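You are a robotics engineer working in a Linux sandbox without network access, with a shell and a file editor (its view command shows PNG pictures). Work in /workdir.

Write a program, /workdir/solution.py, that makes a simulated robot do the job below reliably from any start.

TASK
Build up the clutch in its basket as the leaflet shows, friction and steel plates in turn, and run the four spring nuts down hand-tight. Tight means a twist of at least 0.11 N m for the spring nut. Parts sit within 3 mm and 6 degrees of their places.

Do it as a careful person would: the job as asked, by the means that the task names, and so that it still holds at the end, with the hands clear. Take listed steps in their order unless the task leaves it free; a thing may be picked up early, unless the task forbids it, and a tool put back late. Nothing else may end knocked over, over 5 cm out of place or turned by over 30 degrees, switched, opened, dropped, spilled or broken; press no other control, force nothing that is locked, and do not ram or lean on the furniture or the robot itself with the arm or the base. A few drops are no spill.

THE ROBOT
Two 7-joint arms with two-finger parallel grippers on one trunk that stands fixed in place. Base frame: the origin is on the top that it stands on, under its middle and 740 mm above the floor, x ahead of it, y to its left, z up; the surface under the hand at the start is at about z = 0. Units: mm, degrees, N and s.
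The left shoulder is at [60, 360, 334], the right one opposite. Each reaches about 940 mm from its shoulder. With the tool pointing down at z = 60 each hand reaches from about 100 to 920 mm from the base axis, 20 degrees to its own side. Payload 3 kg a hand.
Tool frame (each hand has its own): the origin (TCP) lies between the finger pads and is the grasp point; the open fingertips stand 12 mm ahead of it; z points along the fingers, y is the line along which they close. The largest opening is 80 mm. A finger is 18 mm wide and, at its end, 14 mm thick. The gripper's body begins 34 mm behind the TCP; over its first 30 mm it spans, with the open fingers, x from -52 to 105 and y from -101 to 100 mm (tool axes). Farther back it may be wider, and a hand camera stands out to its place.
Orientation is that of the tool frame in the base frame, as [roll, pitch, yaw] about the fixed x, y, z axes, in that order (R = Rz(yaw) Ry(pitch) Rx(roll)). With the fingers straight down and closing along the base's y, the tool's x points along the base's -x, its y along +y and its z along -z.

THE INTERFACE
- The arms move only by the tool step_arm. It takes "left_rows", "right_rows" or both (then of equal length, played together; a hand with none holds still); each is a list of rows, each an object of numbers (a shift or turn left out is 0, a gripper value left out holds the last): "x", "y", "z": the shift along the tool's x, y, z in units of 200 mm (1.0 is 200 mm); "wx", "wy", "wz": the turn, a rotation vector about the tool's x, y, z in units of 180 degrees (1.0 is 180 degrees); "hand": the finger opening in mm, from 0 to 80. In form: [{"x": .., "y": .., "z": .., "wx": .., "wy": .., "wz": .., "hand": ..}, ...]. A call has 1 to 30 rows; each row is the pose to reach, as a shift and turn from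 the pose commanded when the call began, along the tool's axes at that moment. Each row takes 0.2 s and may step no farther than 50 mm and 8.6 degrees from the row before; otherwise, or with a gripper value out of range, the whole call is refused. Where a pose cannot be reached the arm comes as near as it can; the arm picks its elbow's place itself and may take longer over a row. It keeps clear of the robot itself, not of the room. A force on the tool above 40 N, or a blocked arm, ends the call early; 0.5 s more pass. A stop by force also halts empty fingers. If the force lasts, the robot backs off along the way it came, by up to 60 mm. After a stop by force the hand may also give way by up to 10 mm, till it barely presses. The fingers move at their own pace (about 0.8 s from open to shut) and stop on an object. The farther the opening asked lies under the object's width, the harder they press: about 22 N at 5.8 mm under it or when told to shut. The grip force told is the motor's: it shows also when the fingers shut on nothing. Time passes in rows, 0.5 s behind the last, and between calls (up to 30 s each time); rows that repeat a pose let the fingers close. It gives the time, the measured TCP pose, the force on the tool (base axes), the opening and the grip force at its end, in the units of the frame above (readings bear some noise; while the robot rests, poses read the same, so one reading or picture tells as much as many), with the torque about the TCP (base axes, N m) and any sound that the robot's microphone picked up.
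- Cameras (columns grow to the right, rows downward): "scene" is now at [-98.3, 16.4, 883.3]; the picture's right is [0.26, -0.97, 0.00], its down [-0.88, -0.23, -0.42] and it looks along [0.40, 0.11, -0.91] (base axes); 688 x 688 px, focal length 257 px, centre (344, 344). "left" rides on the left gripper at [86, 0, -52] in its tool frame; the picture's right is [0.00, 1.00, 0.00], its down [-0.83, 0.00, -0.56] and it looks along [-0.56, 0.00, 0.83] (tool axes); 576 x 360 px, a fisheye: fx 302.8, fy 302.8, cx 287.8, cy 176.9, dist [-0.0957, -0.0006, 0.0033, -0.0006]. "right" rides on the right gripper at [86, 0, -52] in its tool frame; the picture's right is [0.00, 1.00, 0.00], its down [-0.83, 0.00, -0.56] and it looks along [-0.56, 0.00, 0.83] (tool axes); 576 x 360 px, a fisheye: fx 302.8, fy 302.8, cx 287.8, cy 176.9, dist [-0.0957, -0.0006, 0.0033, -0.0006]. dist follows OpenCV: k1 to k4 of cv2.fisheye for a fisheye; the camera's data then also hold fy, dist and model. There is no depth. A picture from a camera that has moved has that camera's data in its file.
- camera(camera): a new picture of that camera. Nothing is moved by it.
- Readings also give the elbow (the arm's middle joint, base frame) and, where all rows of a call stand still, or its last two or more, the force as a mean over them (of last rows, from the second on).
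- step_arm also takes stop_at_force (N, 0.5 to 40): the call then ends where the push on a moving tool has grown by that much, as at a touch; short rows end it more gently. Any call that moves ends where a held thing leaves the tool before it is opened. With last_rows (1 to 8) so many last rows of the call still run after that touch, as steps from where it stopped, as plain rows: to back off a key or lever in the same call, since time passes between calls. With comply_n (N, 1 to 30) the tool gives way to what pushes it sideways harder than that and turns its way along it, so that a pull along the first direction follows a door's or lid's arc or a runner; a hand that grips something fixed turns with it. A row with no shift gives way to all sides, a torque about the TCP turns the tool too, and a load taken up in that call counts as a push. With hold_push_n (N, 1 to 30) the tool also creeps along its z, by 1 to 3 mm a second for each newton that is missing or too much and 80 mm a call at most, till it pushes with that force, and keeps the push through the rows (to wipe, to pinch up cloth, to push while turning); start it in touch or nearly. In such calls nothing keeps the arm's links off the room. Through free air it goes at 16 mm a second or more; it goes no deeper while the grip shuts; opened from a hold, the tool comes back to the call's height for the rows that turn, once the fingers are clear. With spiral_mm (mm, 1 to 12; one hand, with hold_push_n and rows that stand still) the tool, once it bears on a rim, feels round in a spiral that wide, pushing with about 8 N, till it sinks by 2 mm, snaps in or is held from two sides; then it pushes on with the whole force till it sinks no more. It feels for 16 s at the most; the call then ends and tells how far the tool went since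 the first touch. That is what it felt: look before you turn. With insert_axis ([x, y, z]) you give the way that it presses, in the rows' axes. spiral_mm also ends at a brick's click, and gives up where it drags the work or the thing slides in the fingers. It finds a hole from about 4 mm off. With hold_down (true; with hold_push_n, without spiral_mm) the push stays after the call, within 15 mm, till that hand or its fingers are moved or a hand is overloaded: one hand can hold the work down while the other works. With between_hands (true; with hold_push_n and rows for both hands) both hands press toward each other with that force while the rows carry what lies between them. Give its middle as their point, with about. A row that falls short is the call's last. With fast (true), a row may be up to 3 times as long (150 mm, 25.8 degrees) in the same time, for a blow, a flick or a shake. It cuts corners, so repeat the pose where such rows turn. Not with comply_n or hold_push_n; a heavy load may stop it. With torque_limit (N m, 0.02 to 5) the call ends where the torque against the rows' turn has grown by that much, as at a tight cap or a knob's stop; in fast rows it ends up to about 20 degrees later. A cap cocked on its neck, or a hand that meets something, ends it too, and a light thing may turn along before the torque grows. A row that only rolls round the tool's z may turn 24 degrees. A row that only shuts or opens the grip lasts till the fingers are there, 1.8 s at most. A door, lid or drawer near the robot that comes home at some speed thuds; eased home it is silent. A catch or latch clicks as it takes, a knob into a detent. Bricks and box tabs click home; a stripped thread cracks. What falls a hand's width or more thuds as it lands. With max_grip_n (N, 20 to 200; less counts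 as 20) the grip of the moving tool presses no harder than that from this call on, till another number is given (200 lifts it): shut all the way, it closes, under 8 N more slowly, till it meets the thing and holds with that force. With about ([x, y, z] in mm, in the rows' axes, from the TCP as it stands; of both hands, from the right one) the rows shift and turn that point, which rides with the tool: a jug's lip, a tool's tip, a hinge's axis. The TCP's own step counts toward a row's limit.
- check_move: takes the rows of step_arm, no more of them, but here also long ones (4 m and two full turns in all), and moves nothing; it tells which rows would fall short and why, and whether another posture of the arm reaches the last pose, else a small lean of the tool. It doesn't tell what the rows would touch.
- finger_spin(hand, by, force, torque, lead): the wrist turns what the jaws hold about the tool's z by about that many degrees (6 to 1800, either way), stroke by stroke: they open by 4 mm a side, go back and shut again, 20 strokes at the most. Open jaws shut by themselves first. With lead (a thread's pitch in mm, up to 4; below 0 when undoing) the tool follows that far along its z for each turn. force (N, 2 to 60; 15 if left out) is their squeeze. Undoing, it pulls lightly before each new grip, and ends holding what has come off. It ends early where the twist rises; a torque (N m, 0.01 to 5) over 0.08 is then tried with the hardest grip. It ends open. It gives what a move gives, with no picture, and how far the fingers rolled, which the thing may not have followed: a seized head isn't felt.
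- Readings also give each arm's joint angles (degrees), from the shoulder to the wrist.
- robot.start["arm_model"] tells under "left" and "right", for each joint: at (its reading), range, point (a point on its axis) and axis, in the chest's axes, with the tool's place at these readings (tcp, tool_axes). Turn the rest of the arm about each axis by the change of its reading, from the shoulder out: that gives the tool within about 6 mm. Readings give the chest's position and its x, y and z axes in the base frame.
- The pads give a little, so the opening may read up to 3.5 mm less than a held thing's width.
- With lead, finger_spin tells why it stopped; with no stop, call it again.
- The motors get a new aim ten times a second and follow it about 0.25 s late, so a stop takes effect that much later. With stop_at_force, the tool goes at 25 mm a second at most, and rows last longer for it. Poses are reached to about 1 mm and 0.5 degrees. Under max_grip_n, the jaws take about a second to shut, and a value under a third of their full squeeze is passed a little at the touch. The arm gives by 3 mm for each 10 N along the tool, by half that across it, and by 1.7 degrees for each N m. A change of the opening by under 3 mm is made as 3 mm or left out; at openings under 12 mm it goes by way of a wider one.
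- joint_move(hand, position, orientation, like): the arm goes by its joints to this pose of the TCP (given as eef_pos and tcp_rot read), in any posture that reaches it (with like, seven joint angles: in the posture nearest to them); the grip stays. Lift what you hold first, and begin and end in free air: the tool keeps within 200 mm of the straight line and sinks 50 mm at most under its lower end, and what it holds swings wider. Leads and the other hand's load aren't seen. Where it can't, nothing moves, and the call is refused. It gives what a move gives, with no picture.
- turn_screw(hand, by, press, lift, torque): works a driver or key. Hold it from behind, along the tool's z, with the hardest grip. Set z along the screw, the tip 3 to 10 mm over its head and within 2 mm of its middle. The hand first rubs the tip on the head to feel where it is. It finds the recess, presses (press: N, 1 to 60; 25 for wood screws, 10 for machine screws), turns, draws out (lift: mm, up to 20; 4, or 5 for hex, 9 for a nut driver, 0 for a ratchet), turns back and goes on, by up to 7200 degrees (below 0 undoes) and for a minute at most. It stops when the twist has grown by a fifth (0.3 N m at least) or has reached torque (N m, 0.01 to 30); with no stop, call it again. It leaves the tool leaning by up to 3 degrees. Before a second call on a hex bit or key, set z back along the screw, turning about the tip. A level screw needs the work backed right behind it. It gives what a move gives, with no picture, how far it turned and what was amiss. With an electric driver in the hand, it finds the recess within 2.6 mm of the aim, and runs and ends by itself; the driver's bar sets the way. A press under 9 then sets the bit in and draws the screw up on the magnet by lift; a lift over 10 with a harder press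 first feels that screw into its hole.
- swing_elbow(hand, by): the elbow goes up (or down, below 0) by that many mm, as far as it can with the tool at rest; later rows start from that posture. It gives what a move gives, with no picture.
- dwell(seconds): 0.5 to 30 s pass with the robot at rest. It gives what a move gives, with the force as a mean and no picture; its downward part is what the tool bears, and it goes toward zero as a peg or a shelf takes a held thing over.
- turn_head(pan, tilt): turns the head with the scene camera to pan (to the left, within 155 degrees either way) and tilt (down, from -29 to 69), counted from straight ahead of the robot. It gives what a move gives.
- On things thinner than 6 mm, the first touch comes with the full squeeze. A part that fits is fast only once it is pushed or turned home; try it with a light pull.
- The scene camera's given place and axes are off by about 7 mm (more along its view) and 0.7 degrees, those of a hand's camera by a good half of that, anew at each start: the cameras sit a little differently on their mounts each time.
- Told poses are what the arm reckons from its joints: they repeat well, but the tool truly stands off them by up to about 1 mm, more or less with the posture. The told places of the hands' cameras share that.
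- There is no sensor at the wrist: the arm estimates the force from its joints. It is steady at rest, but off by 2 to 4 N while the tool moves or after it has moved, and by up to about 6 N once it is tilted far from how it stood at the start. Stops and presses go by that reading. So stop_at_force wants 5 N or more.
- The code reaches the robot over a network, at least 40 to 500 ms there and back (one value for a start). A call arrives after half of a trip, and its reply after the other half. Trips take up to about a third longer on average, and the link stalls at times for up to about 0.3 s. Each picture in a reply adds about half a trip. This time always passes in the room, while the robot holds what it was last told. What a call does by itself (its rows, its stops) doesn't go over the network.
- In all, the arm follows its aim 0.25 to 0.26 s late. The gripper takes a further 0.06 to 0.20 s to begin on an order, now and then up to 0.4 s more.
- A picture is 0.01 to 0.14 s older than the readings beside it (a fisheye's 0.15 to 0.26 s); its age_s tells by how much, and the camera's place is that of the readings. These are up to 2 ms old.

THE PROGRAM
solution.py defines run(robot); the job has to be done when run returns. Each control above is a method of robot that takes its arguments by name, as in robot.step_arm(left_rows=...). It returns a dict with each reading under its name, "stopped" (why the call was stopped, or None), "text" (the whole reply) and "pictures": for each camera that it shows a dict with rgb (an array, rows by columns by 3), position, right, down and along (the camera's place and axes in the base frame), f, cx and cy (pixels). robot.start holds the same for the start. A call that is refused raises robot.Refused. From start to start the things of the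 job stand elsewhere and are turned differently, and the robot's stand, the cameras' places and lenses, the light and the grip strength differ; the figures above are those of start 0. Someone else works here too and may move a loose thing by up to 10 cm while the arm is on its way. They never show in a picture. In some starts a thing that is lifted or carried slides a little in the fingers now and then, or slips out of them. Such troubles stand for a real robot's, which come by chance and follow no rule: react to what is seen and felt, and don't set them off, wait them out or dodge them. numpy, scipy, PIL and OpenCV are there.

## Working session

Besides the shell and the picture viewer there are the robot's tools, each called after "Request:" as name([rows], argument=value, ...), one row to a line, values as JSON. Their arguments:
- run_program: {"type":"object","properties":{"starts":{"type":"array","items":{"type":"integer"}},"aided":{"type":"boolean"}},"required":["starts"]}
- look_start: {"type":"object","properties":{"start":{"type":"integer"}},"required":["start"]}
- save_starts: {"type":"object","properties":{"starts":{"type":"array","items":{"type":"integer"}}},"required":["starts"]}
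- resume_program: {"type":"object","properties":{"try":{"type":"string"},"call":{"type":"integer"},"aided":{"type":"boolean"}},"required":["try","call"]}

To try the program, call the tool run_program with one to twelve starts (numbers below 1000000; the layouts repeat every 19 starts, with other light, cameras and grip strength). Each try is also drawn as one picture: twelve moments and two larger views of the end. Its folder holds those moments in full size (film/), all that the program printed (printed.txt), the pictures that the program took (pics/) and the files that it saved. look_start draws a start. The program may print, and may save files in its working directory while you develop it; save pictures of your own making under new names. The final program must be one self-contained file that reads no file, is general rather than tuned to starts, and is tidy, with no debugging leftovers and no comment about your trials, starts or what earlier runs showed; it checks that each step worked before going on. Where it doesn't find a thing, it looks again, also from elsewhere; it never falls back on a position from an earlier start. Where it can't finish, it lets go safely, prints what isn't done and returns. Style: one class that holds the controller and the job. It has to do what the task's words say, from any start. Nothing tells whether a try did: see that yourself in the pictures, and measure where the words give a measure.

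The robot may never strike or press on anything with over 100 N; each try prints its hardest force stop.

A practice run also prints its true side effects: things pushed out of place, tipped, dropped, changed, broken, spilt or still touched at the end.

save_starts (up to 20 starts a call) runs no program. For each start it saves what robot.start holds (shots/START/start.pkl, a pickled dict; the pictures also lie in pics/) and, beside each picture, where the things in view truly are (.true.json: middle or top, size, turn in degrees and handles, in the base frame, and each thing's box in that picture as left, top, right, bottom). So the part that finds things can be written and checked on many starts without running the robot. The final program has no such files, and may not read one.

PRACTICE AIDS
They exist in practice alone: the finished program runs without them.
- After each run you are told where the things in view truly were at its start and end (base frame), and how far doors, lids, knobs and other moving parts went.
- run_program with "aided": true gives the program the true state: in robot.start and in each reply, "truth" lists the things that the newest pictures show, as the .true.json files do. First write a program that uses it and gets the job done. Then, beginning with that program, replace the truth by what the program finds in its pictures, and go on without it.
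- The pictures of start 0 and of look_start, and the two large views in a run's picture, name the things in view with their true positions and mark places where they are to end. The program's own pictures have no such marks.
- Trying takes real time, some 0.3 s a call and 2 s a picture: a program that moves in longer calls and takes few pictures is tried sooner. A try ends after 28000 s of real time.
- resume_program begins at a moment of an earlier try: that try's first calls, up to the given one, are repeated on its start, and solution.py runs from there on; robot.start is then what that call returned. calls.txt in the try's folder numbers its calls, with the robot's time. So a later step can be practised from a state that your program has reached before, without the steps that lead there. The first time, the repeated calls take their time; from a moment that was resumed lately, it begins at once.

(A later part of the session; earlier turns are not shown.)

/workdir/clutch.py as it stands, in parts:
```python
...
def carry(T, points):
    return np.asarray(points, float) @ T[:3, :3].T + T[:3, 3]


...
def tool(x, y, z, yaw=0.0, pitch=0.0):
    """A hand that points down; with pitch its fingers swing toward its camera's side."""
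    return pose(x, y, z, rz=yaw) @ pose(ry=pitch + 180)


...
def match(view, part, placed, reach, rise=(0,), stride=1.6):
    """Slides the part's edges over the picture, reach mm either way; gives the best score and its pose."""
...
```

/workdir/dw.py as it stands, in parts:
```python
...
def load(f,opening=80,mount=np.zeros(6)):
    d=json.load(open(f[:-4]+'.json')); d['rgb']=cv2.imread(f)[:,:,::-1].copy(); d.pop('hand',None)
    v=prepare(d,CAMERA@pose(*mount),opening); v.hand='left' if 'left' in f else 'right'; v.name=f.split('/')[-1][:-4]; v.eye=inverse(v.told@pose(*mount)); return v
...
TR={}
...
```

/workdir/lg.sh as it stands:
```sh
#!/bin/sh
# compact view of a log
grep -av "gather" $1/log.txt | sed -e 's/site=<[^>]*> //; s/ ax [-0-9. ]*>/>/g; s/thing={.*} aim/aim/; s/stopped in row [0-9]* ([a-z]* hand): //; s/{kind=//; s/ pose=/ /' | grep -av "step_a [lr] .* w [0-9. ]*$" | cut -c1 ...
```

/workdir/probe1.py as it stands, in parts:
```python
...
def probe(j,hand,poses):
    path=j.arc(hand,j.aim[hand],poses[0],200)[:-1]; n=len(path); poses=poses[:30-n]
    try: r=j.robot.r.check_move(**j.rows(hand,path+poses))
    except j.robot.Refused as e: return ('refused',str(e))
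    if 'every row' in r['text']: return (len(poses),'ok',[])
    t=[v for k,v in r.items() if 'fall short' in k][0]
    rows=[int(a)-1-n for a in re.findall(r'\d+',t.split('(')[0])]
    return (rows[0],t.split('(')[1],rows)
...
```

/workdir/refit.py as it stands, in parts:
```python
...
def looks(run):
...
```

```bash
cd /workdir; cat > x2.py <<'E'
import pickle
o=pickle.load(open('runs/026_start27/probe.pkl','rb'))
def cell(v,r0,dr):
    if v[0]=='refused': return ' ref '
    why={'ok':'.'}.get(v[1]) or ('B' if 'body' in v[1] else 'O' if 'other arm' in v[1] else 'J')
    return '%4s%s'%(r0-dr*(v[0]-1) if v[0]>0 else '--',why)
for b in (30,60,90):
    print('right, bearing',b,' pitch 30 40 47 52 57 63 70 (z22|z60) | -20 -28 -33')
    for t in (-45,-30,-15,0,15,30,45):
        print('%4d'%t,' '.join(cell(o['right',b,t,p,22],200,5) for p in (30,40,47,52,57,63,70)),'|',' '.join(cell(o['right',b,t,p,60],200,5) for p in (30,40,47,52,57,63,70)),'|',' '.join(cell(o['right',b,t+180,p,22],240,5) for p in (-20,-28,-33)))
    print('left: pitch 0 18 30 40 47 57 -20 -33')
    for t in range(0,360,30): print('%4d'%t,' '.join(cell(o['left',b,t,p,22],290,10) for p in (0,18,30,40,47,57,-20,-33)))
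print({v[1].split(';')[0].split(':')[-1] for v in o.values()})
E
python3 x2.py; grep -a "touch\|pitch" runs/026_start27/log.txt | cut -c1-250
```

```text
right, bearing 30  pitch 30 40 47 52 57 63 70 (z22|z60) | -20 -28 -33
 -45  150B  140B  135B  130B  125B  125B  125B |  160B  135B  135B  135B  135B  135B  135B |  170J  145J  135B
 -30  160B  145B  135B  130B  120B  120B  120B |  160B  130B  130B  130B  130B  130B  130B |   --B   --B   --B
 -15  170J  150B  135B  125B  120B  110B  110B |  160B  125B  125B  125B  125B  125B  125B |   --B   --J   --J
   0  165B  145B  135B  125B  115B  105B  105B |  160B  120B  120B  120B  120B  120B  120B |  140B   --J   --J
  15  165B  150B  135B  130B  120B  110B  110B |  160B  125B  125B  125B  125B  125B  125B |   --B   --B   --B
  30  165B  145B  135B  130B  120B  120B  120B |  155B  130B  130B  130B  130B  130B  130B |   --B   --B   --B
  45  150B  140B  135B  130B  125B  125B  125B |  155J  135B  135B  135B  135B  135B  135B |  170J  145J  140B
left: pitch 0 18 30 40 47 57 -20 -33
   0  220B  190B  170B  150B  140B  120B  230B  240B
  30  200O  180B  160B  150B  140B  120B  290B   --B
  60   --B   --J   --J   --J  160B  150B   --J   --J
  90   --B   --J   --J  220B   --B   --B   --B   --J
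 120   --B   --B   --J   --B   --B   --B   --B   --B
 150   --B   --B   --J   --B   --J   --B   --B   --B
 180  160B  200B  230B  270B   --B   --B  140B  130B
 210  160B  190B  210B  240O  270B   --B  150B  130B
 240  200B  210B  230B  230B  260J   --J  180B  170B
 270  210B  210B  210B  210B   --J   --J  210B  210B
 300  190B  180B  170B  160B  160B   --J  220B  230B
 330  200B  180B  160B  150B  140B  120B  210B  220B
right, bearing 60  pitch 30 40 47 52 57 63 70 (z22|z60) | -20 -28 -33
 -45  150B  140B  135B  130B  125B  125B  125B |  155J  135B  135B  135B  135B  135B  135B |  150B   --B   --J
 -30  160B  145B  135B  130B  120B  120B  120B |  155B  130B  130B  130B  130B  130B  130B |  145B   --J   --B
 -15  165B  150B  135B  130B  120B  110B  110B |  160B  125B  125B  125B  125B  125B  125B |   --J   --B   --B
   0  165B  145B  135B  125B  115B  105B  105B |  160B  120B  120B  120B  120B  120B  120B |   --J   --B   --B
  15  165B  150B  135B  130B  120B  110B  110B |  165B  125B  125B  125B  125B  125B  125B |   --B   --B   --B
  30  165B  145B  135B  130B  120B  120B  120B |  160B  130B  130B  130B  130B  130B  130B |   --B   --B   --B
  45  150B  145B  135B  130B  125B  125B  135B |  155J  135B  140B  135B  135B  135B  135B |   --B   --B   --B
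left: pitch 0 18 30 40 47 57 -20 -33
   0  220B  190B  170B  150B  140B  120B   --B   --B
  30   --B   --J   --J  150B  140B   --B   --B   --B
  60   --B   --J  190O   --B   --B   --B   --B   --B
  90   --B   --J   --B   --B   --B   --B   --B   --B
 120   --B   --B   --B   --B   --B   --B   --B   --B
 150  160O  210O  220B  240B  260B  280B  140B  130B
 180  160O  210O  230B  270B   --B   --B  140B  140O
 210  160O  190B  210B  240B  260B  280B  140B  130B
 240  190B  210B  230B  230B  240B  240B  180B   --J
 270  210B  210B  210B  210B  210B  200B  210B  210B
 300  200B  180B  170B  170B  160B  150B  220B  280B
 330  200B  180B  160B  150B  140B  120B  210O   --B
right, bearing 90  pitch 30 40 47 52 57 63 70 (z22|z60) | -20 -28 -33
 -45  145J  135B  130B  125B  125B  125B  125B |  155J  135B  135B  135B  135B  135B  135B |   --B   --B   --J
 -30  160B  145B  135B  125B  120B   --B   --B |  155B  130B  130B  130B  130B  130B  130B |   --B   --B   --J
 -15  165B  145B  135B  125B  115B   --B   --B |  160B  140J  125B  125B  125B  125B  125B |   --J   --B   --B
   0  165B  145B  135B  125B   --B   --B   --B |  160B  140J  120B  120B  120B   --B   --B |   --B   --B   --B
  15  165B   --B   --B   --B   --B   --B   --B |  160B   --B   --B   --B   --B   --B   --B |   --B   --B   --B
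  30  165B   --B   --B   --B   --B   --B   --B |  155B   --B   --B   --B   --B   --B   --B |   --B   --B   --B
  45  160B   --B   --B   --B   --B   --B   --B |  160B   --B   --B   --B   --B   --B   --B |   --B   --B   --B
left: pitch 0 18 30 40 47 57 -20 -33
   0   --B   --J   --J   --B   --B   --B   --B   --B
  30   --B   --J   --B   --B   --B   --B   --B   --B
  60   --B   --B   --B   --B   --B   --J   --B   --J
  90   --B   --B   --B   --B   --B   --J   --B   --J
 120   --B   --B   --B   --B   --B   --B   --B   --B
 150   --B   --B   --B   --B   --B   --B   --B   --B
 180  160O  220O  240O  270B   --B   --B   --B   --B
 210   --B   --B  210B  240B  260B  280B   --B   --B
 240   --B   --B  220B  230B  230B  240B   --B   --B
 270  290B  210B  210B  200B  200B  200B   --B   --B
 300   --B   --B   --B   --B   --B   --B   --B   --B
 330   --B   --J   --J   --J   --B   --B   --B   --B
{' joint 5, 6 at its end ', ' joint 1, 2 at its end ', ' joint 2, 7 at its end ', ' joint 4 at its end ', ' the arm is stretched', ' joint 4, 7 at its end ', ' joint 6 at its end ', ' joint 1, 4 at its end ', ' joint 2, 4 at its end ', ' joint 6, 7 at its end ', ' the arm would meet the other arm', ' joint 7 at its end ', " the arm would meet the robot's body"}
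pitch 47 True
   touch 47 <299.5 -385.2 14.7 yaw 0.2 tilt 47.0> [-3.3, -2.6, -2.7] [0.16, 0.09, -0.01] [-8.9, 23.6, 4.1, 149.2, -6.1, 54.4, 1.1] model 14.8
pitch 57 True
   touch 57 <300.5 -385.6 18.8 yaw -0.0 tilt 56.7> [-3.4, -1.0, -1.1] [-0.07, 0.05, 0.0] [-8.1, 28.6, 3.7, 142.3, -5.6, 66.0, 1.3] model 19.4
pitch 63 True
   touch 63 <300.0 -384.7 26.0 yaw 0.0 tilt 62.9> [-2.5, -2.6, -3.5] [0.08, 0.37, -0.05] [-7.4, 31.3, 3.3, 138.3, -5.0, 73.4, 0.8] model 26.3
pitch 70 True
   touch 70 <300.3 -384.8 33.7 yaw -0.0 tilt 70.0> [-3.3, -3.1, -2.5] [0.18, 0.35, -0.15] [-6.7, 34.8, 2.9, 133.8, -4.7, 81.6, 0.9] model 33.9
pitch 78 True
   touch 78 <300.60 -385.00 41.50 yaw 0.0 lean 102.0 ax -0.98 0.00> [-1.8, -3.6, -2.9] [0.03, 0.47, -0.09] [-6.1, 39.0, 2.5, 128.7, -4.3, 90.5, 0.5] model 41.8
pitch -28 False
   touch -28 <300.9 -385.1 15.1 yaw 179.9 tilt 27.7> [-1.4, -1.6, -2.2] [0.13, 0.12, -0.09] [32.8, 17.8, -30.6, 162.2, 18.2, 31.8, -196.7] model 14.9
pitch -33 True
   touch -33 <300.3 -384.9 15.3 yaw 179.9 tilt 33.1> [-1.8, -3.3, -2.3] [0.11, 0.15, -0.19] [34.6, 20.5, -32.3, 158.6, 18.0, 38.9, -196.8] model 15.5
pitch -40 True
   touch -40 <300.6 -384.2 23.6 yaw 179.9 tilt 39.8> [-3.2, -3.1, -1.1] [0.35, -0.09, -0.05] [36.1, 22.6, -34.2, 154.4, 16.3, 48.6, -195.9] model 28.8
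```

```bash
cd /workdir; cat > x3.py <<'E'
import pickle,numpy as np
from clutch import tool,carry
from scipy.optimize import least_squares
o=pickle.load(open('runs/026_start27/probe.pkl','rb'))
D=[]
for (h,b,t,p,z),v in o.items():
    if v[0] in('refused',) or v[0]<=0 or not('body' in v[1] or 'other' in v[1]): continue
    r0,dr=(290,10) if h=='left' else (200,5) if p>0 else (240,5)
    r=r0-dr*(v[0]-0.5)
    if r>285 or h=='left' and b==90: continue
    D.append((h,b,t,p,z,r,dr,tool(r,0,z,t,p)))
def clear(x,T):
    zc,z1,hy,hz,hR,cx,cz,cR,wR,tz,tR=x
    pts=np.array([[0,y,hz] for y in np.linspace(-hy,hy,9)]+[[cx,0,cz]]+[[0,0,w] for w in(-110,-160,-207)]+[[0,0,tz]]); R=np.r_[[hR]*9,cR,[wR]*3,tR]
    P=carry(T,pts); P[:,2]-=np.clip(P[:,2],zc,zc+abs(z1)*0)
    d=np.linalg.norm(P,axis=1)-R
    return d.min(),d.argmin()
f=least_squares(lambda x:[clear(x,d[-1])[0] for d in D],[80,0,50,-55,160,86,-80,134,140,0,115],loss='soft_l1',f_scale=3)
print(np.round(f.x,1),np.percentile(f.fun,[2,10,50,90,98]))
for d,e in zip(D,f.fun):
    if abs(e)>d[6]/2+3: print(d[:6],round(e,1),clear(f.x,d[-1])[1])
print(np.bincount([clear(f.x,d[-1])[1] for d in D]))
E
python3 x3.py; cat > x4.py <<'E'
import glob,re,ast,pickle,numpy as np
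from dw import TR
for d in sorted(glob.glob('runs/02[45]_start*')):
    s=int(d.split('start')[1])%19; out=set()
    f=open(d+'/looks.pkl','rb')
    for l in open(d+'/log.txt',errors='ignore'):
        m=re.match(r'\s+truth ([a-z ]+) (\[.*\]) (\S+) (\S+)',l)
        if m and 'prev' in dir() and 'seen' in prev:
            p=np.array(ast.literal_eval(m[2])); c=[np.linalg.norm(q-p) for n,q,_,_ in TR[s] if n==m[1]]
            if c and min(c)>8 and m[1] not in('nut',) and p[2]<60 and not(abs(p[0]-377)<6 or abs(p[0]-432)<6): out.add((m[1],tuple(p),round(min(c))))
        if not l.startswith(('   new','   gone')): prev=l
    print(d,[(a,list(map(int,b)),c) for a,b,c in out])
E
python3 x4.py
```

```text
[  86.  -126.9   74.7  -67.4  136.6   77.3  -65.5  134.2  163.5  -31.5
  149.3] [-8.70262474 -4.66007927 -0.49267865  6.28519381 12.73355152]
('right', 30, -45, 30, 60, 157.5) 16.5 0
('right', 30, -45, 70, 60, 132.5) 6.3 13
('right', 30, -30, 30, 60, 157.5) 12.3 9
('right', 30, -15, 30, 60, 157.5) 8.5 9
('right', 30, -15, 40, 60, 122.5) -7.1 13
('right', 30, -15, 63, 22, 107.5) -5.6 13
('right', 30, 0, 30, 60, 157.5) 7.2 9
('right', 30, 0, 40, 60, 117.5) -11.6 13
('right', 30, 0, 47, 60, 117.5) -8.7 13
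('right', 30, 0, 52, 60, 117.5) -6.8 13
('right', 30, 0, 63, 22, 102.5) -9.6 13
('right', 30, 0, 70, 22, 102.5) -6.9 13
('right', 30, 15, 30, 60, 157.5) 8.5 9
('right', 30, 15, 40, 60, 122.5) -7.1 13
('right', 30, 15, 63, 22, 107.5) -5.6 13
('right', 30, 30, 30, 60, 152.5) 7.9 9
('right', 30, 45, 70, 60, 132.5) 6.3 13
('left', 30, 30, -20, 22, 285.0) 75.9 9
('left', 30, 90, 40, 22, 215.0) 10.7 8
('left', 30, 210, 47, 22, 265.0) 8.6 12
('left', 30, 210, -20, 22, 145.0) 8.9 13
('left', 30, 300, 0, 22, 185.0) -10.6 0
('right', 60, -45, 70, 60, 132.5) 6.3 13
('right', 60, 135, -20, 22, 147.5) -5.8 8
('right', 60, -30, 30, 60, 152.5) 7.9 9
('right', 60, 150, -20, 22, 142.5) 6.4 13
('right', 60, -15, 30, 60, 157.5) 8.5 9
('right', 60, -15, 40, 60, 122.5) -7.1 13
('right', 60, -15, 63, 22, 107.5) -5.6 13
('right', 60, 0, 30, 60, 157.5) 7.2 9
('right', 60, 0, 40, 60, 117.5) -11.6 13
('right', 60, 0, 47, 60, 117.5) -8.7 13
('right', 60, 0, 52, 60, 117.5) -6.8 13
('right', 60, 0, 63, 22, 102.5) -9.6 13
('right', 60, 0, 70, 22, 102.5) -6.9 13
('right', 60, 15, 30, 60, 162.5) 12.9 9
('right', 60, 15, 40, 60, 122.5) -7.1 13
('right', 60, 15, 63, 22, 107.5) -5.6 13
('right', 60, 30, 30, 60, 157.5) 12.3 9
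('right', 60, 45, 70, 22, 132.5) 14.4 13
('right', 60, 45, 70, 60, 132.5) 6.3 13
('left', 60, 60, 30, 22, 185.0) 15.9 8
('left', 60, 150, 18, 22, 205.0) 17.5 10
('left', 60, 180, 18, 22, 205.0) 12.3 10
('left', 60, 240, 0, 22, 185.0) -10.6 0
('left', 60, 240, 47, 22, 235.0) 10.2 0
('left', 60, 240, 57, 22, 235.0) 8.5 0
('left', 60, 300, -33, 22, 275.0) 55.5 0
('right', 90, -45, 40, 22, 132.5) -8.0 9
('right', 90, -45, 70, 60, 132.5) 6.3 13
('right', 90, -30, 30, 60, 152.5) 7.9 9
('right', 90, -15, 30, 60, 157.5) 8.5 9
('right', 90, 0, 30, 60, 157.5) 7.2 9
('right', 90, 0, 47, 60, 117.5) -8.7 13
('right', 90, 0, 52, 60, 117.5) -6.8 13
('right', 90, 15, 30, 60, 157.5) 8.5 9
('right', 90, 30, 30, 60, 152.5) 7.9 9
('right', 90, 45, 30, 60, 157.5) 16.5 8
[ 46   0   0   0   0   0   0   0   8 128   7  10   7 159]
runs/024_start0 []
runs/024_start11 [('spring', [460, -190, 18], 221), ('pressure plate', [460, 131, 24], 416)]
runs/024_start3 [('pressure plate', [454, 201, 21], 340), ('lifter', [242, -59, 14], 57)]
runs/024_start7 [('friction plate', [410, -31, 18], 161), ('pressure plate', [411, 129, 24], 354)]
runs/025_start20 [('pressure plate', [460, 132, 24], 422)]
runs/025_start21 [('pressure plate', [459, 130, 24], 375)]
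runs/025_start23 []
runs/025_start24 [('pressure plate', [459, 130, 24], 448)]
runs/025_start25 [('pressure plate', [461, 130, 24], 429), ('hub', [246, 285, 39], 30)]
runs/025_start26 [('spring', [327, 9, 21], 193), ('friction plate', [410, -30, 18], 160), ('pressure plate', [412, 130, 24], 353), ('spring', [328, 9, 21], 194)]
runs/025_start27 [('pressure plate', [460, 128, 24], 375), ('spring', [320, -56, 21], 63)]
runs/025_start28 [('spring', [111, -4, 9], 102)]
runs/025_start29 [('spring', [145, -178, 12], 20), ('pressure plate', [461, 129, 24], 451)]
runs/025_start30 [('spring', [263, -59, 21], 73), ('spring', [258, -136, 18], 13), ('pressure plate', [461, 128, 24], 419)]
runs/025_start31 []
runs/025_start32 [('pressure plate', [460, 130, 24], 388)]
```

View /workdir/runs/025_start31/film.png

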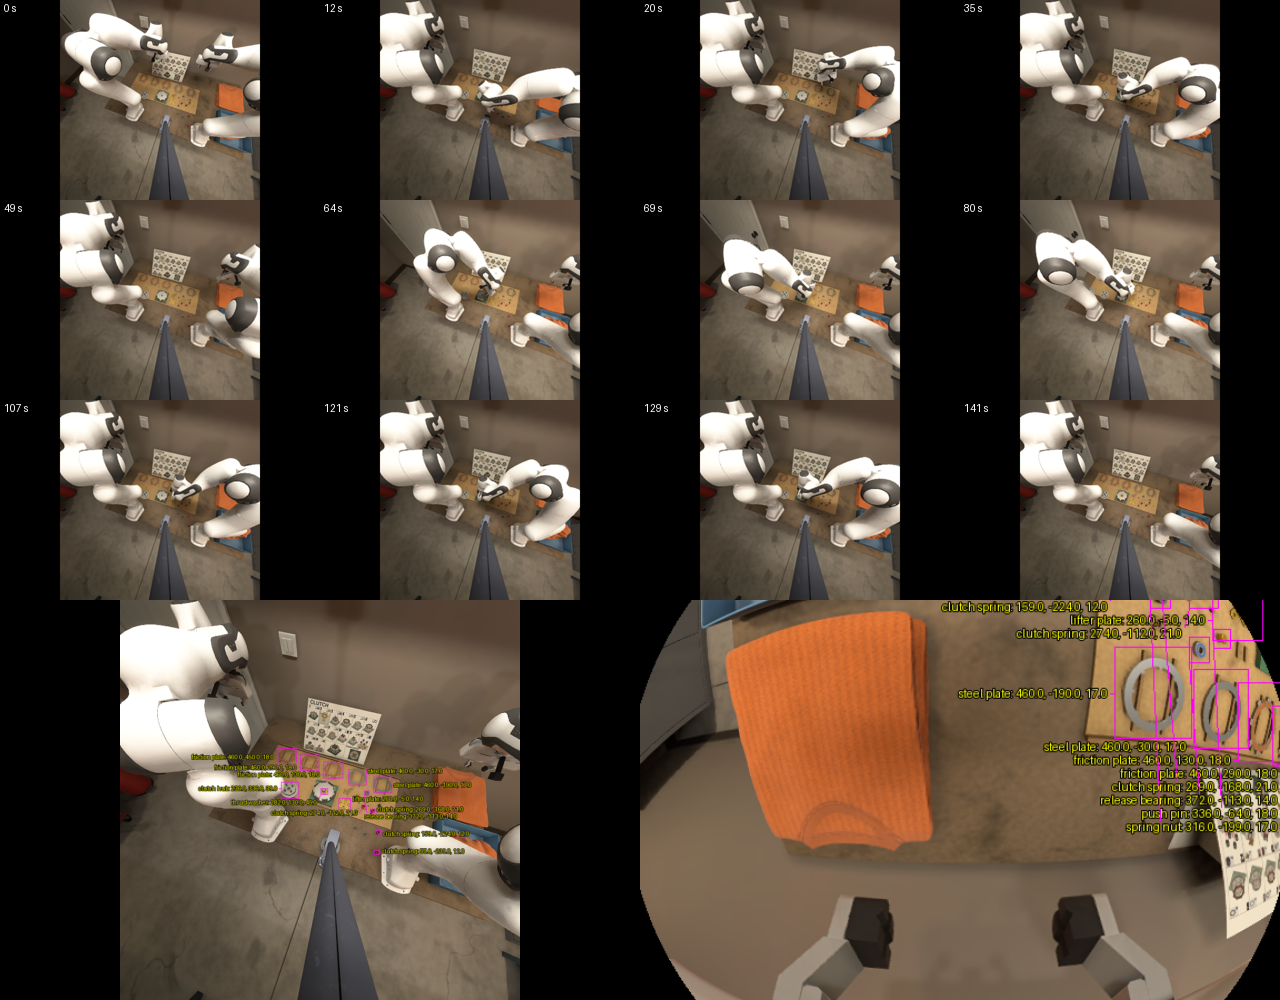

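```bash
cd /workdir; cat w3.py; python3 w3.py runs/025_start2[0-9] runs/025_start3[0-2] 2>&1 | tail -50; for d in runs/025_start*; do echo $d $(grep -ac "pick  -> False" $d/log.txt) $(grep -ac "sits  -> False" $d/log.txt) $(grep -ac "insert .* -> False" $d/log.txt) $(grep -ac "perched" $d/log.txt) $(grep -ac "leaves\|left the" $d/log.txt) $(grep -aci "spiral\|sank" $d/log.txt); done
```

```text
import re,sys,numpy as np
for run in sys.argv[1:]:
    L=open(f'runs/{run}/log.txt',errors='ignore').read().split('\n')
    for a,b in zip(L,L[1:]):
        if a.startswith('   sight') and 'truth' in b:
            p=np.array(re.search(r'<(\S+) (\S+) (\S+) yaw',a).groups(),float); t=np.array(re.search(r'\[(.*?), (.*?), (.*?)\]',b).groups(),float); tilt=float(b.split()[-1])
            if 1.8<np.linalg.norm(p-t)<20 or tilt>2: print(run,a[9:130],b[10:])
Traceback (most recent call last):
  File "/workdir/w3.py", line 3, in <module>
    L=open(f'runs/{run}/log.txt',errors='ignore').read().split('\n')
      ~~~~^^^^^^^^^^^^^^^^^^^^^^^^^^^^^^^^^^^^^^^
FileNotFoundError: [Errno 2] No such file or directory: 'runs/runs/025_start20/log.txt'
runs/025_start20 1 0 0 0 0 1
runs/025_start21 0 0 0 1 1 0
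runs/025_start23 2 0 0 0 0 0
runs/025_start24 1 0 0 0 0 0
runs/025_start25 6 3 1 3 1 3
runs/025_start26 0 0 0 0 1 0
runs/025_start27 0 0 0 0 0 0
runs/025_start28 0 0 1 4 2 0
runs/025_start29 0 0 0 0 1 0
runs/025_start30 2 0 0 0 1 0
runs/025_start31 0 0 0 0 0 0
runs/025_start32 0 0 0 0 0 0
```

```bash
cd /workdir; python3 w3.py $(cd runs; ls -d 025_*) 2>&1 | cut -c1-220 | tail -40; for s in 21 26 28 29 30; do echo "--- $s"; grep -a -A9 "leaves\|left the" runs/025_start$s/log.txt | cut -c1-230 | head -24; done
```

```text
025_start23 view281 moved [-0.3 -0.1  0.1 -0.3 -0.3 -0. ] <297.25 111.98 121.29 yaw 31.1 lean 0.3 ax 0.00 -0.00> [0.5  0.49 0.33] sit h spring [299.0, 112.0, 122.0] -160.0 180
025_start23 view286 moved [ 0.7  0.1 -0.2  1.   1.1 -0.1] <299.53 111.44 77.92 yaw 0.1 lean 1.5 ax 0.02 -0.02> [0.66 0.48 0.25] site  h spring [301.0, 112.0, 78.0] -161.0 180
025_start23 view302 moved [-0.1  0.5 -0.1 -0.1  0.2 -0. ] <280.12 130.75 94.71 yaw 0.5 lean 0.2 ax 0.00 0.00> [0.43 0.55 0.52] site 2 h lifter [282.0, 131.0, 95.0] 0.0 0
025_start23 view487 moved [-0.5  0.   0.4 -0.1  0.  -0. ] <298.16 111.25 117.35 yaw 60.7 lean 0.9 ax 0.01 -0.01> [0.24 0.45 0.26 0.47 h nut [300.0, 111.0, 118.0] 60.0 0
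025_start23 view497 moved [-0.7  0.7 -0.8  0.5  0.  -0.1] <298.10 111.46 101.32 yaw -2.0 lean 0.5 ax 0.00 -0.01> [0.36 0.48 0.   0.37 h nut [300.0, 111.0, 102.0] 20.0 0
025_start23 view508 moved [ 0.3  0.2 -0.6 -1.2  0.5  0. ] <280.30 131.10 113.03 yaw 14.0 lean 1.1 ax 0.01 0.02> [0.39 0.47 0.   0.36] h bearing [282.0, 130.0, 114.0] -76.0 1
025_start23 view514 moved [ 0.   1.1 -0.5 -2.3  0.1  0.1] <280.36 131.81 98.50 yaw -1.6 lean 2.3 ax 0.00 0.04> [0.38 0.49 0.   0.36]  h bearing [282.0, 131.0, 100.0] -75.0 0
025_start24 view140 moved [-0.3 -0.2 -0.   0.4 -0.2 -0.1] <281.45 131.17 58.35 yaw -0.6 lean 0.4 ax -0.00 -0.01> [0.46 0.55 0.39] sit h steel plate [283.0, 130.0, 58.0] -90.0 0
025_start24 view179 moved [ 0.4  0.7 -0.5 -0.2  0.2 -0.3] <281.47 131.60 60.26 yaw -0.5 lean 0.3 ax 0.00 0.00> [0.62 0.54 0.37] site  h friction plate [282.0, 130.0, 61.0] -90.0 0
025_start24 view226 moved [ 0.4  0.3 -0.3 -0.2 -0.2 -0. ] <301.89 148.24 120.14 yaw 58.6 lean 0.3 ax -0.01 0.00> [0.48 0.56 0.47] sit h spring [302.0, 148.0, 122.0] 164.0 0
025_start24 view260 moved [ 0.2  0.4  0.3 -0.1 -0.3  0. ] <263.00 150.53 120.02 yaw 44.6 lean 0.1 ax 0.00 0.00> [0.53 0.62 0.45] site h spring [264.0, 149.0, 121.0] -3.0 0
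025_start24 view560 moved [ 0.1  0.3 -0.3 -1.5  0.4  0. ] <280.90 132.48 112.46 yaw 13.0 lean 1.2 ax 0.01 0.02> [0.42 0.54 0.   0.44] h bearing [282.0, 130.0, 114.0] 8.0 0
025_start24 view566 moved [-0.   1.  -0.5 -1.3  0.5 -0. ] <280.69 132.58 98.54 yaw -0.5 lean 1.4 ax 0.01 0.02> [0.41 0.53 0.03 0.39]  h bearing [281.0, 131.0, 100.0] 8.0 0
025_start25 view47 moved [-0.2 -0.   0.1 -0.3 -0.5  0. ] <284.17 129.53 66.97 yaw 0.5 lean 1.1 ax -0.01 0.02> [0.34 0.4 ] site 282.6  h washer [283.0, 131.0, 67.0] -90.0 0
025_start25 view85 moved [ 0.5 -0.3 -0.4  0.  -0.4 -2.8] <282.89 128.90 104.16 yaw 87.5 lean 0.2 ax 0.00 -0.00> [0.18 0.52] site 282. h hub [282.0, 130.0, 97.0] 87.0 0
025_start25 view90 moved [ 0.7 -1.  -1.1  0.6 -0.1 -2. ] <284.30 128.44 103.04 yaw 88.2 lean 0.7 ax -0.00 -0.01> [0.2  0.52] site 282 h hub [283.0, 129.0, 98.0] 88.0 1
025_start25 view95 moved [ 0.3  0.1 -1.8 -0.2 -2.1 -4.5] <284.01 128.51 85.20 yaw 87.2 lean 2.4 ax -0.04 0.00> [0.19 0.51] site 282.8 h hub [282.0, 130.0, 82.0] 87.0 0
025_start25 view113 moved [ 0.  -0.2 -0.1  0.1 -0.3  0.4] <283.28 128.88 78.62 yaw 0.1 lean 0.6 ax -0.01 0.00> [0.55 0.43 0.3 ] site  h friction plate [282.0, 130.0, 78.0] -90.0 0
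025_start26 view523 moved [ 0.1  0.2 -0.1 -1.   0.4 -0. ] <232.42 131.22 112.57 yaw 14.3 lean 1.4 ax 0.01 0.02> [0.38 0.45 0.02 0.32] h bearing [232.0, 129.0, 114.0] -21.0 0
025_start26 view540 moved [-0.2  0.2 -0.1 -0.1 -0.  -0. ] <231.90 131.76 117.58 yaw -0.2 lean 0.4 ax -0.00 -0.00> [0.51 0.48 0.01 0.3 h pin [231.0, 130.0, 118.0] -167.0 0
025_start27 view228 moved [-0.2 -0.5 -0.2 -0.1 -0.3 -0. ] <302.93 146.84 119.76 yaw 59.9 lean 1.0 ax -0.02 0.00> [0.48 0.58 0.46] sit h spring [302.0, 148.0, 121.0] 89.0 1
025_start28 view259 moved [-0.4 -0.5 -0.2 -0.6 -0.4 -0. ] <264.39 149.03 120.45 yaw 58.9 lean 1.3 ax -0.01 0.02> [0.47 0.62 0.42] sit h spring [264.0, 148.0, 122.0] -33.0 1
025_start28 view303 moved [ 0.3 -0.4  0.  -0.9 -0.  -0. ] <301.30 112.44 120.87 yaw 30.3 lean 0.6 ax -0.01 0.01> [0.54 0.49 0.35] sit h spring [301.0, 112.0, 122.0] 137.0 180
025_start28 view308 moved [ 0.5 -0.2  0.4  0.6  0.7 -0.1] <301.60 111.65 78.45 yaw -0.1 lean 1.0 ax 0.01 -0.01> [0.65 0.5  0.29] site h spring [301.0, 112.0, 78.0] 137.0 180
025_start28 view530 moved [ 0.3 -0.1 -0.8 -1.5  0.2 -0. ] <284.23 131.03 112.34 yaw 59.5 lean 1.9 ax -0.00 0.03> [0.42 0.5  0.03 0.34 h bearing [283.0, 130.0, 114.0] -57.0 1
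025_start29 view53 moved [-0.5 -0.2 -0.8  1.8 -0.9 -0. ] <280.97 131.17 43.88 yaw -0.9 lean 2.0 ax -0.02 -0.03> [0.56 0.49] site 281. h washer [282.0, 130.0, 45.0] -92.0 0
025_start29 view86 moved [-0.1  0.7  0.7  0.3  0.1  0.3] <281.33 131.93 51.82 yaw -0.5 lean 0.3 ax 0.00 -0.00> [0.45 0.51 0.3 ] site  h friction plate [282.0, 130.0, 52.0] -90.0 0
025_start29 view103 moved [-0.2  1.1  0.1  0.1  0.4  0.3] <281.27 132.27 53.74 yaw -0.4 lean 0.4 ax 0.01 -0.00> [0.36 0.5  0.29] site h steel plate [282.0, 130.0, 54.0] -90.0 0
025_start29 view180 moved [-0.5  0.2  0.   0.   0.3  0.1] <280.88 131.60 60.84 yaw -0.7 lean 0.3 ax 0.01 -0.00> [0.57 0.51 0.29] site h friction plate [282.0, 130.0, 61.0] -90.0 0
025_start29 view208 moved [ 0.1 -0.  -0.3 -0.1 -0.1  0.2] <280.92 130.60 116.41 yaw 89.1 lean 0.4 ax 0.01 -0.00> [0.53 0.54 0.28] sit h pressure plate [282.0, 129.0, 117.0] 180.0 0
025_start29 view305 moved [ 0.4  0.2 -0.1 -0.2 -0.4  0. ] <263.50 151.27 120.91 yaw 45.0 lean 0.6 ax 0.01 -0.01> [0.52 0.55 0.4 ] sit h spring [264.0, 149.0, 122.0] -97.0 0
025_start30 view53 moved [ 0.1 -0.4 -1.   1.8 -0.7 -0.1] <282.26 128.53 43.71 yaw -0.4 lean 2.0 ax -0.01 -0.03> [0.65 0.48] site 282. h washer [282.0, 130.0, 45.0] -90.0 0
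025_start30 view135 moved [ 0.1  0.2 -0.1 -0.5  0.1 -0.2] <281.65 128.24 78.51 yaw 44.5 lean 0.6 ax 0.00 0.01> [0.62 0.49 0.4 ] site  h steel plate [281.0, 130.0, 79.0] -90.0 0
025_start30 view314 moved [-0.6 -0.4 -0.2 -0.3 -0.2 -0. ] <263.81 147.76 120.42 yaw 59.0 lean 0.7 ax 0.01 -0.00> [0.49 0.6  0.29] sit h spring [264.0, 148.0, 121.0] -31.0 180
025_start30 view319 moved [ 0.5  0.1 -0.3  0.5  0.2 -0. ] <264.86 147.75 77.80 yaw -0.1 lean 0.6 ax 0.00 -0.01> [0.77 0.59 0.23] site h spring [264.0, 149.0, 78.0] -31.0 180
025_start30 view415 moved [-0.7 -0.4 -0.1  0.  -0.2 -0. ] <300.58 147.62 116.13 yaw 60.4 lean 0.7 ax -0.01 -0.01> [0.43 0.57 0.36 0.5 h nut [304.0, -307.0, 8.0] -179.0 90
025_start30 view426 moved [-0.5 -0.3 -1.1 -0.3 -0.2  0. ] <300.67 147.44 101.03 yaw -0.1 lean 0.3 ax -0.00 0.00> [0.4  0.6  0.27 0.53 h nut [304.0, -307.0, 8.0] -179.0 90
025_start30 view450 moved [-0.4 -0.1  0.   0.1  0.1  0. ] <263.55 111.68 116.27 yaw 59.9 lean 0.3 ax 0.00 -0.00> [0.41 0.56 0.42 0.4  h nut [304.0, -307.0, 8.0] -179.0 90
025_start30 view460 moved [-0.   0.5 -0.2  1.5 -1.6  0. ] <264.44 110.83 101.88 yaw 0.3 lean 2.2 ax -0.03 -0.03> [0.39 0.57 0.35 0.36 h nut [304.0, -307.0, 8.0] -179.0 90
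025_start30 view576 moved [-0.3 -0.2 -0.3  0.6  0.   0. ] <281.79 128.70 113.20 yaw 0.3 lean 1.5 ax 0.00 -0.03> [0.41 0.58 0.   0.37] h bearing [282.0, 130.0, 115.0] 149.0 0
--- 21
   #371 t1036 step_a r [221.8, -134.6, 47.2] F [0.2, -0.4, -1.3] M [0.13, 0.01, -0.2] w 0.0 21.0  stopped in row 6 (right hand): the held thing left the tool; the commanded pose is now the measured one 
   #372 t1037 step_a r [222.0, -135.0, 47.1] F [0.2, -0.8, -0.8] M [0.21, 0.04, -0.23] w 79.8 0.1   
   new view374 {kind=nut pose=<178.67 -157.92 7.44 yaw -0.3 lean 0.1 ax 0.00 0.00> share=0.50 range=247.45}
== step 16 nut call 374 t 1040 cpu 32
   park right [ 24.   3.  38. 147. -13.  77.  -7.]
   #376 t1047 joint_ r [449.9, -450.2, 350.3] F [0.7, 0.3, -0.1] M [0.06, 0.16, 0.24] w 79.8 0.0   
   #377 check {'left hand would fall short': "row 8, 9, 10 (row 8: the arm would meet the robot's body; short by 31.0 mm and 2.0 degrees; another posture of the arm reaches the last pose)"}
   plan  -> {pose=<178.7 -157.9 19.4 yaw -165.3 tilt 0.0> yaw=194.69 pitch=0 width=16 opening=29 cost=16.36 hand=left thing={kind=nut pose=<178.67 -157.92 7.44 yaw -0.3 lean 0.1 ax 0.00 0.00> share=0.50 range=247.45} aim=stand goa
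   seen view381 {kind=nut pose=<179.16 -157.55 7.06 yaw 0.5 lean 0.1 ax -0.00 -0.00> share=0.59 range=145.85}
      truth nut [227.0, -308.0, 8.0] 164.0 0
--- 26
   #473 t1366 step_a r [232.3, -98.5, 63.1] F [2.2, -0.1, -1.7] M [-0.07, 0.16, 0.19] w 0.0 15.4  stopped in row 10 (right hand): the held thing left the tool; the commanded pose is now the measured one 
   #474 t1367 step_a r [232.4, -98.3, 63.1] F [2.8, -0.3, -1.5] M [-0.04, 0.19, 0.13] w 80.0 0.1   
   new view476 {kind=nut pose=<206.15 -130.01 16.96 yaw 138.5 lean 90.2 ax -0.75 0.66> share=0.54 range=219.25}
== step 17 nut call 476 t 1369 cpu 33
   plan  -> {pose=<202.5 -126.8 26.1 yaw -41.5 tilt 28.0> yaw=318.49 pitch=-28 width=16 opening=29 cost=41.52 hand=right thing={kind=nut pose=<206.15 -130.01 16.96 yaw 138.5 lean 90.2 ax -0.75 0.66> share=0.54 range=219.25} aim=st
   seen view479 {kind=nut pose=<206.85 -130.31 16.46 yaw 138.5 lean 89.7 ax -0.75 0.66> share=0.56 range=122.41}
      truth nut [213.0, 112.0, 102.0] -73.0 0
   #481 t1379 step_a r [203.1, -126.9, 25.5] F [2.2, -0.7, 0.8] M [0.03, 0.2, -0.28] w 29.0 0.0   
   lower right -> -0.05
   #482 t1380 step_a r [203.0, -126.8, 25.4] F [2.2, -0.5, 0.8] M [0.02, 0.2, -0.28] w 15.2 21.3   
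--- 28
   #273 t534 step_a r [221.0, -48.6, 44.6] F [0.3, 0.5, 0.1] M [0.26, -0.07, -0.19] w 0.0 15.2  stopped in row 7 (right hand): the held thing left the tool; the commanded pose is now the measured one 
   #274 t536 step_a r [220.8, -48.6, 44.4] F [0.3, -0.3, 0.5] M [0.34, -0.09, -0.19] w 79.9 0.2   
   new view276 {kind=spring pose=<112.67 -4.00 8.99 yaw 56.2 lean 89.6 ax 0.56 0.83> share=0.50 range=254.47}
   new view276 {kind=nut pose=<6.11 78.06 8.00 yaw 44.6 lean 90.1 ax 0.71 0.70> share=0.41 range=331.67}
== step 12 spring call 276 t 538 cpu 25
   plan  -> {pose=<116.9 2.3 16.6 yaw 56.2 tilt 47.0> yaw=56.22 pitch=47 width=17.30 opening=31.00 cost=23.44 hand=right thing={kind=spring pose=<112.67 -4.00 8.99 yaw 56.2 lean 89.6 ax 0.56 0.83> share=0.50 range=254.47} aim=stan
   seen view279 {kind=spring pose=<112.24 -3.40 8.71 yaw 57.0 lean 89.9 ax 0.55 0.84> share=0.61 range=162.67}
   gone view279 {kind=nut pose=<6.11 78.06 8.00 yaw 44.6 lean 90.1 ax 0.71 0.70> share=0.41 range=331.67}
      truth spring [111.0, -4.0, 9.0] -32.0 90
   #281 t546 step_a r [116.6, 2.8, 16.6] F [-0.4, 1.4, 1.2] M [0.21, -0.15, 0.05] w 31.0 0.1   
--
   #428 t1116 step_a r [433.9, -108.7, 40.2] F [1.6, -0.4, -0.6] M [0.1, 0.21, -0.1] w 0.0 16.4  stopped in row 2 (right hand): the held thing left the tool; the commanded pose is now the measured one 
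   #429 t1118 step_a r [433.9, -108.7, 40.1] F [1.8, -0.2, -0.6] M [0.07, 0.23, -0.11] w 79.9 0.0   
   new view431 {kind=nut pose=<434.12 -107.97 16.40 yaw -0.1 lean 0.1 ax -0.00 -0.00> share=0.79 range=209.42}
   insert right -> False
   perched  -> None
   perched  -> None
   perched  -> None
== step 16 nut call 437 t 1131 cpu 35
   plan  -> {pose=<434.1 -108.0 28.4 yaw 74.9 tilt 0.0> yaw=74.95 pitch=0 width=16 opening=29 cost=5.47 hand=right thing={kind=nut pose=<434.12 -107.97 16.40 yaw -0.1 lean 0.1 ax -0.00 -0.00> share=0.79 range=209.42} aim=fit goal=
   seen view440 {kind=nut pose=<434.02 -107.90 16.30 yaw -0.0 lean 0.2 ax -0.00 -0.00> share=0.74 range=148.66}
--- 29
   #273 t504 step_a r [194.5, -126.0, 66.0] F [2.1, 1.0, 0.3] M [0.02, 0.19, -0.11] w 0.0 30.5  stopped in row 4 (right hand): the held thing left the tool; the commanded pose is now the measured one 
   #274 t505 step_a r [194.5, -126.2, 65.8] F [1.7, 0.2, -0.4] M [0.19, 0.3, -0.04] w 79.8 0.1   
   new view276 {kind=spring pose=<144.74 -175.75 12.00 yaw 0.6 lean 0.4 ax 0.01 0.00> share=0.65 range=235.57}
== step 11 spring call 276 t 508 cpu 25
   park right [ 23.  -6.  46. 154. -10.  68. -14.]
   #278 t514 joint_ r [449.7, -449.5, 349.6] F [0.7, -0.3, 0.0] M [0.12, 0.22, 0.07] w 79.8 0.0   
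   plan  -> {pose=<144.7 -175.8 26.4 yaw -119.4 tilt 0.0> yaw=240.56 pitch=0 width=17.30 opening=31.00 cost=14.01 hand=left thing={kind=spring pose=<144.74 -175.75 12.00 yaw 0.6 lean 0.4 ax 0.01 0.00> share=0.65 range=235.57} aim=
   seen view282 {kind=spring pose=<145.57 -176.72 11.84 yaw -0.6 lean 0.3 ax 0.00 0.00> share=0.76 range=142.14}
      truth spring [145.0, -178.0, 12.0] -171.0 0
   #284 t528 step_a l [145.7, -176.5, 26.1] F [0.9, -0.1, 1.2] M [0.1, -0.16, 0.01] w 31.1 0.0   
--- 30
   #275 t592 step_a l [255.4, -169.2, 48.4] F [-0.2, 0.5, 1.1] M [-0.26, 0.05, 0.13] w 0.0 33.4  stopped in row 8 (left hand): the held thing left the tool; the commanded pose is now the measured one 
   #276 t594 step_a l [255.3, -169.1, 48.1] F [0.9, 0.7, 0.9] M [-0.36, 0.12, 0.09] w 80.0 0.0   
   new view278 {kind=spring pose=<258.87 -133.89 17.93 yaw 57.4 lean 89.8 ax 0.54 0.84> share=0.53 range=191.74}
== step 11 spring call 278 t 597 cpu 29
   park left [ 21.  28.  50. 123. -31.  43.  46.]
   #281 t608 joint_ l [400.5, 598.4, 400.5] F [-0.3, -1.4, -0.3] M [0.04, 0.07, 0.15] w 80.0 0.0   
   #282 check {'right hand would fall short': "row 5, 6, 7, 8, 9, 10 (row 5: the arm would meet the robot's body; short by 8.0 mm and 35.0 degrees; another posture of the arm reaches the last pose)"}
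   #283 check {'right hand would fall short': "row 5, 6, 7, 8, 9, 10 (row 5: the arm would meet the robot's body; short by 9.0 mm and 38.0 degrees; another posture of the arm reaches the last pose)"}
   plan  -> {pose=<261.5 -129.8 27.0 yaw -122.6 tilt 28.0> yaw=237.43 pitch=-28 width=17.30 opening=31.00 cost=68.64 hand=left thing={kind=spring pose=<258.87 -133.89 17.93 yaw 57.4 lean 89.8 ax 0.54 0.84> share=0.53 range=191.74}
   seen view287 {kind=spring pose=<257.43 -137.97 17.41 yaw 148.1 lean 90.0 ax -0.85 0.53> share=0.50 range=123.63}
```

```bash
cd /workdir; sh lg.sh runs/025_start25 230 | grep -a -B4 -A7 "sits  -> False\|insert .* -> False" | grep -av "fall short" | head -90
```

```text
   measure_hold  -> <0.2 0.2 9.4 yaw 45.1 tilt 0.3>
   pick  -> True
   #62 t137 step_a r [264.6, 223.9, 133.7] F [-0.6, 0.5, -0.5] M [-0.04, -0.06, 0.01] w 11.6 0.0  the held thing left the tool; the commanded pose is now the measured one 
   new view65 hub <246.64 284.55 37.65 yaw 89.4 lean 0.3> share=0.45 range=212.33}
   insert right -> False
   sight view67 moved [ 0.9 -0.3 -1.6 -1.4 -1.3  2.3] <283.53 128.92 73.85 yaw 2.5 lean 1.9> [0.11 0.53] site 283.0 129.4 -0.2 0.1
      truth hub [246.0, 285.0, 39.0] 89.0 0
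   sits  -> False
   perched  -> None
   sight view69 moved [ 0.3  0.5  0.4 -0.5  1.1  0.2] <283.34 129.86 75.87 yaw 0.4 lean 1.2> [0.08 0.53] site 282.9 129.1 -0.4 0.2
      truth hub [246.0, 285.0, 39.0] 89.0 0
   sits  -> False
   perched  -> None
   sight view71 moved [-0.1 -0.5 -0.7 -2.6 -0.8 -0.1] <282.75 128.61 74.80 yaw 0.0 lean 2.7> [0.1  0.49] site 283.0 129.0 -0.2 0.3
      truth hub [246.0, 285.0, 39.0] 89.0 0
   sits  -> False
   new view71 friction plate <460.55 129.86 17.34 yaw 0.4 lean 0.1> share=0.48 range=255.33}
   perched  -> None
== step 2 hub call 71 t 153 cpu 21
   park right [ -6.  48.  75. 125. -59.  57.   3.]
   #73 t165 joint_ r [450.0, -449.5, 350.1] F [0.6, -0.5, -0.8] M [-0.02, -0.17, -0.02] w 79.6 0.0   
   plan  -> {pose=<246.6 284.6 47.1 yaw 134.4 tilt 0.0> yaw=134.36 pitch=0 width=62.70 opening=78.00 cost=0.54 hand=right aim=fit goal=<283.0 129.0 84.9 yaw 135.3 tilt 0.3>}
   seen view77 hub <247.31 284.55 37.99 yaw 89.2 lean 0.2> share=0.36 range=133.49}
```

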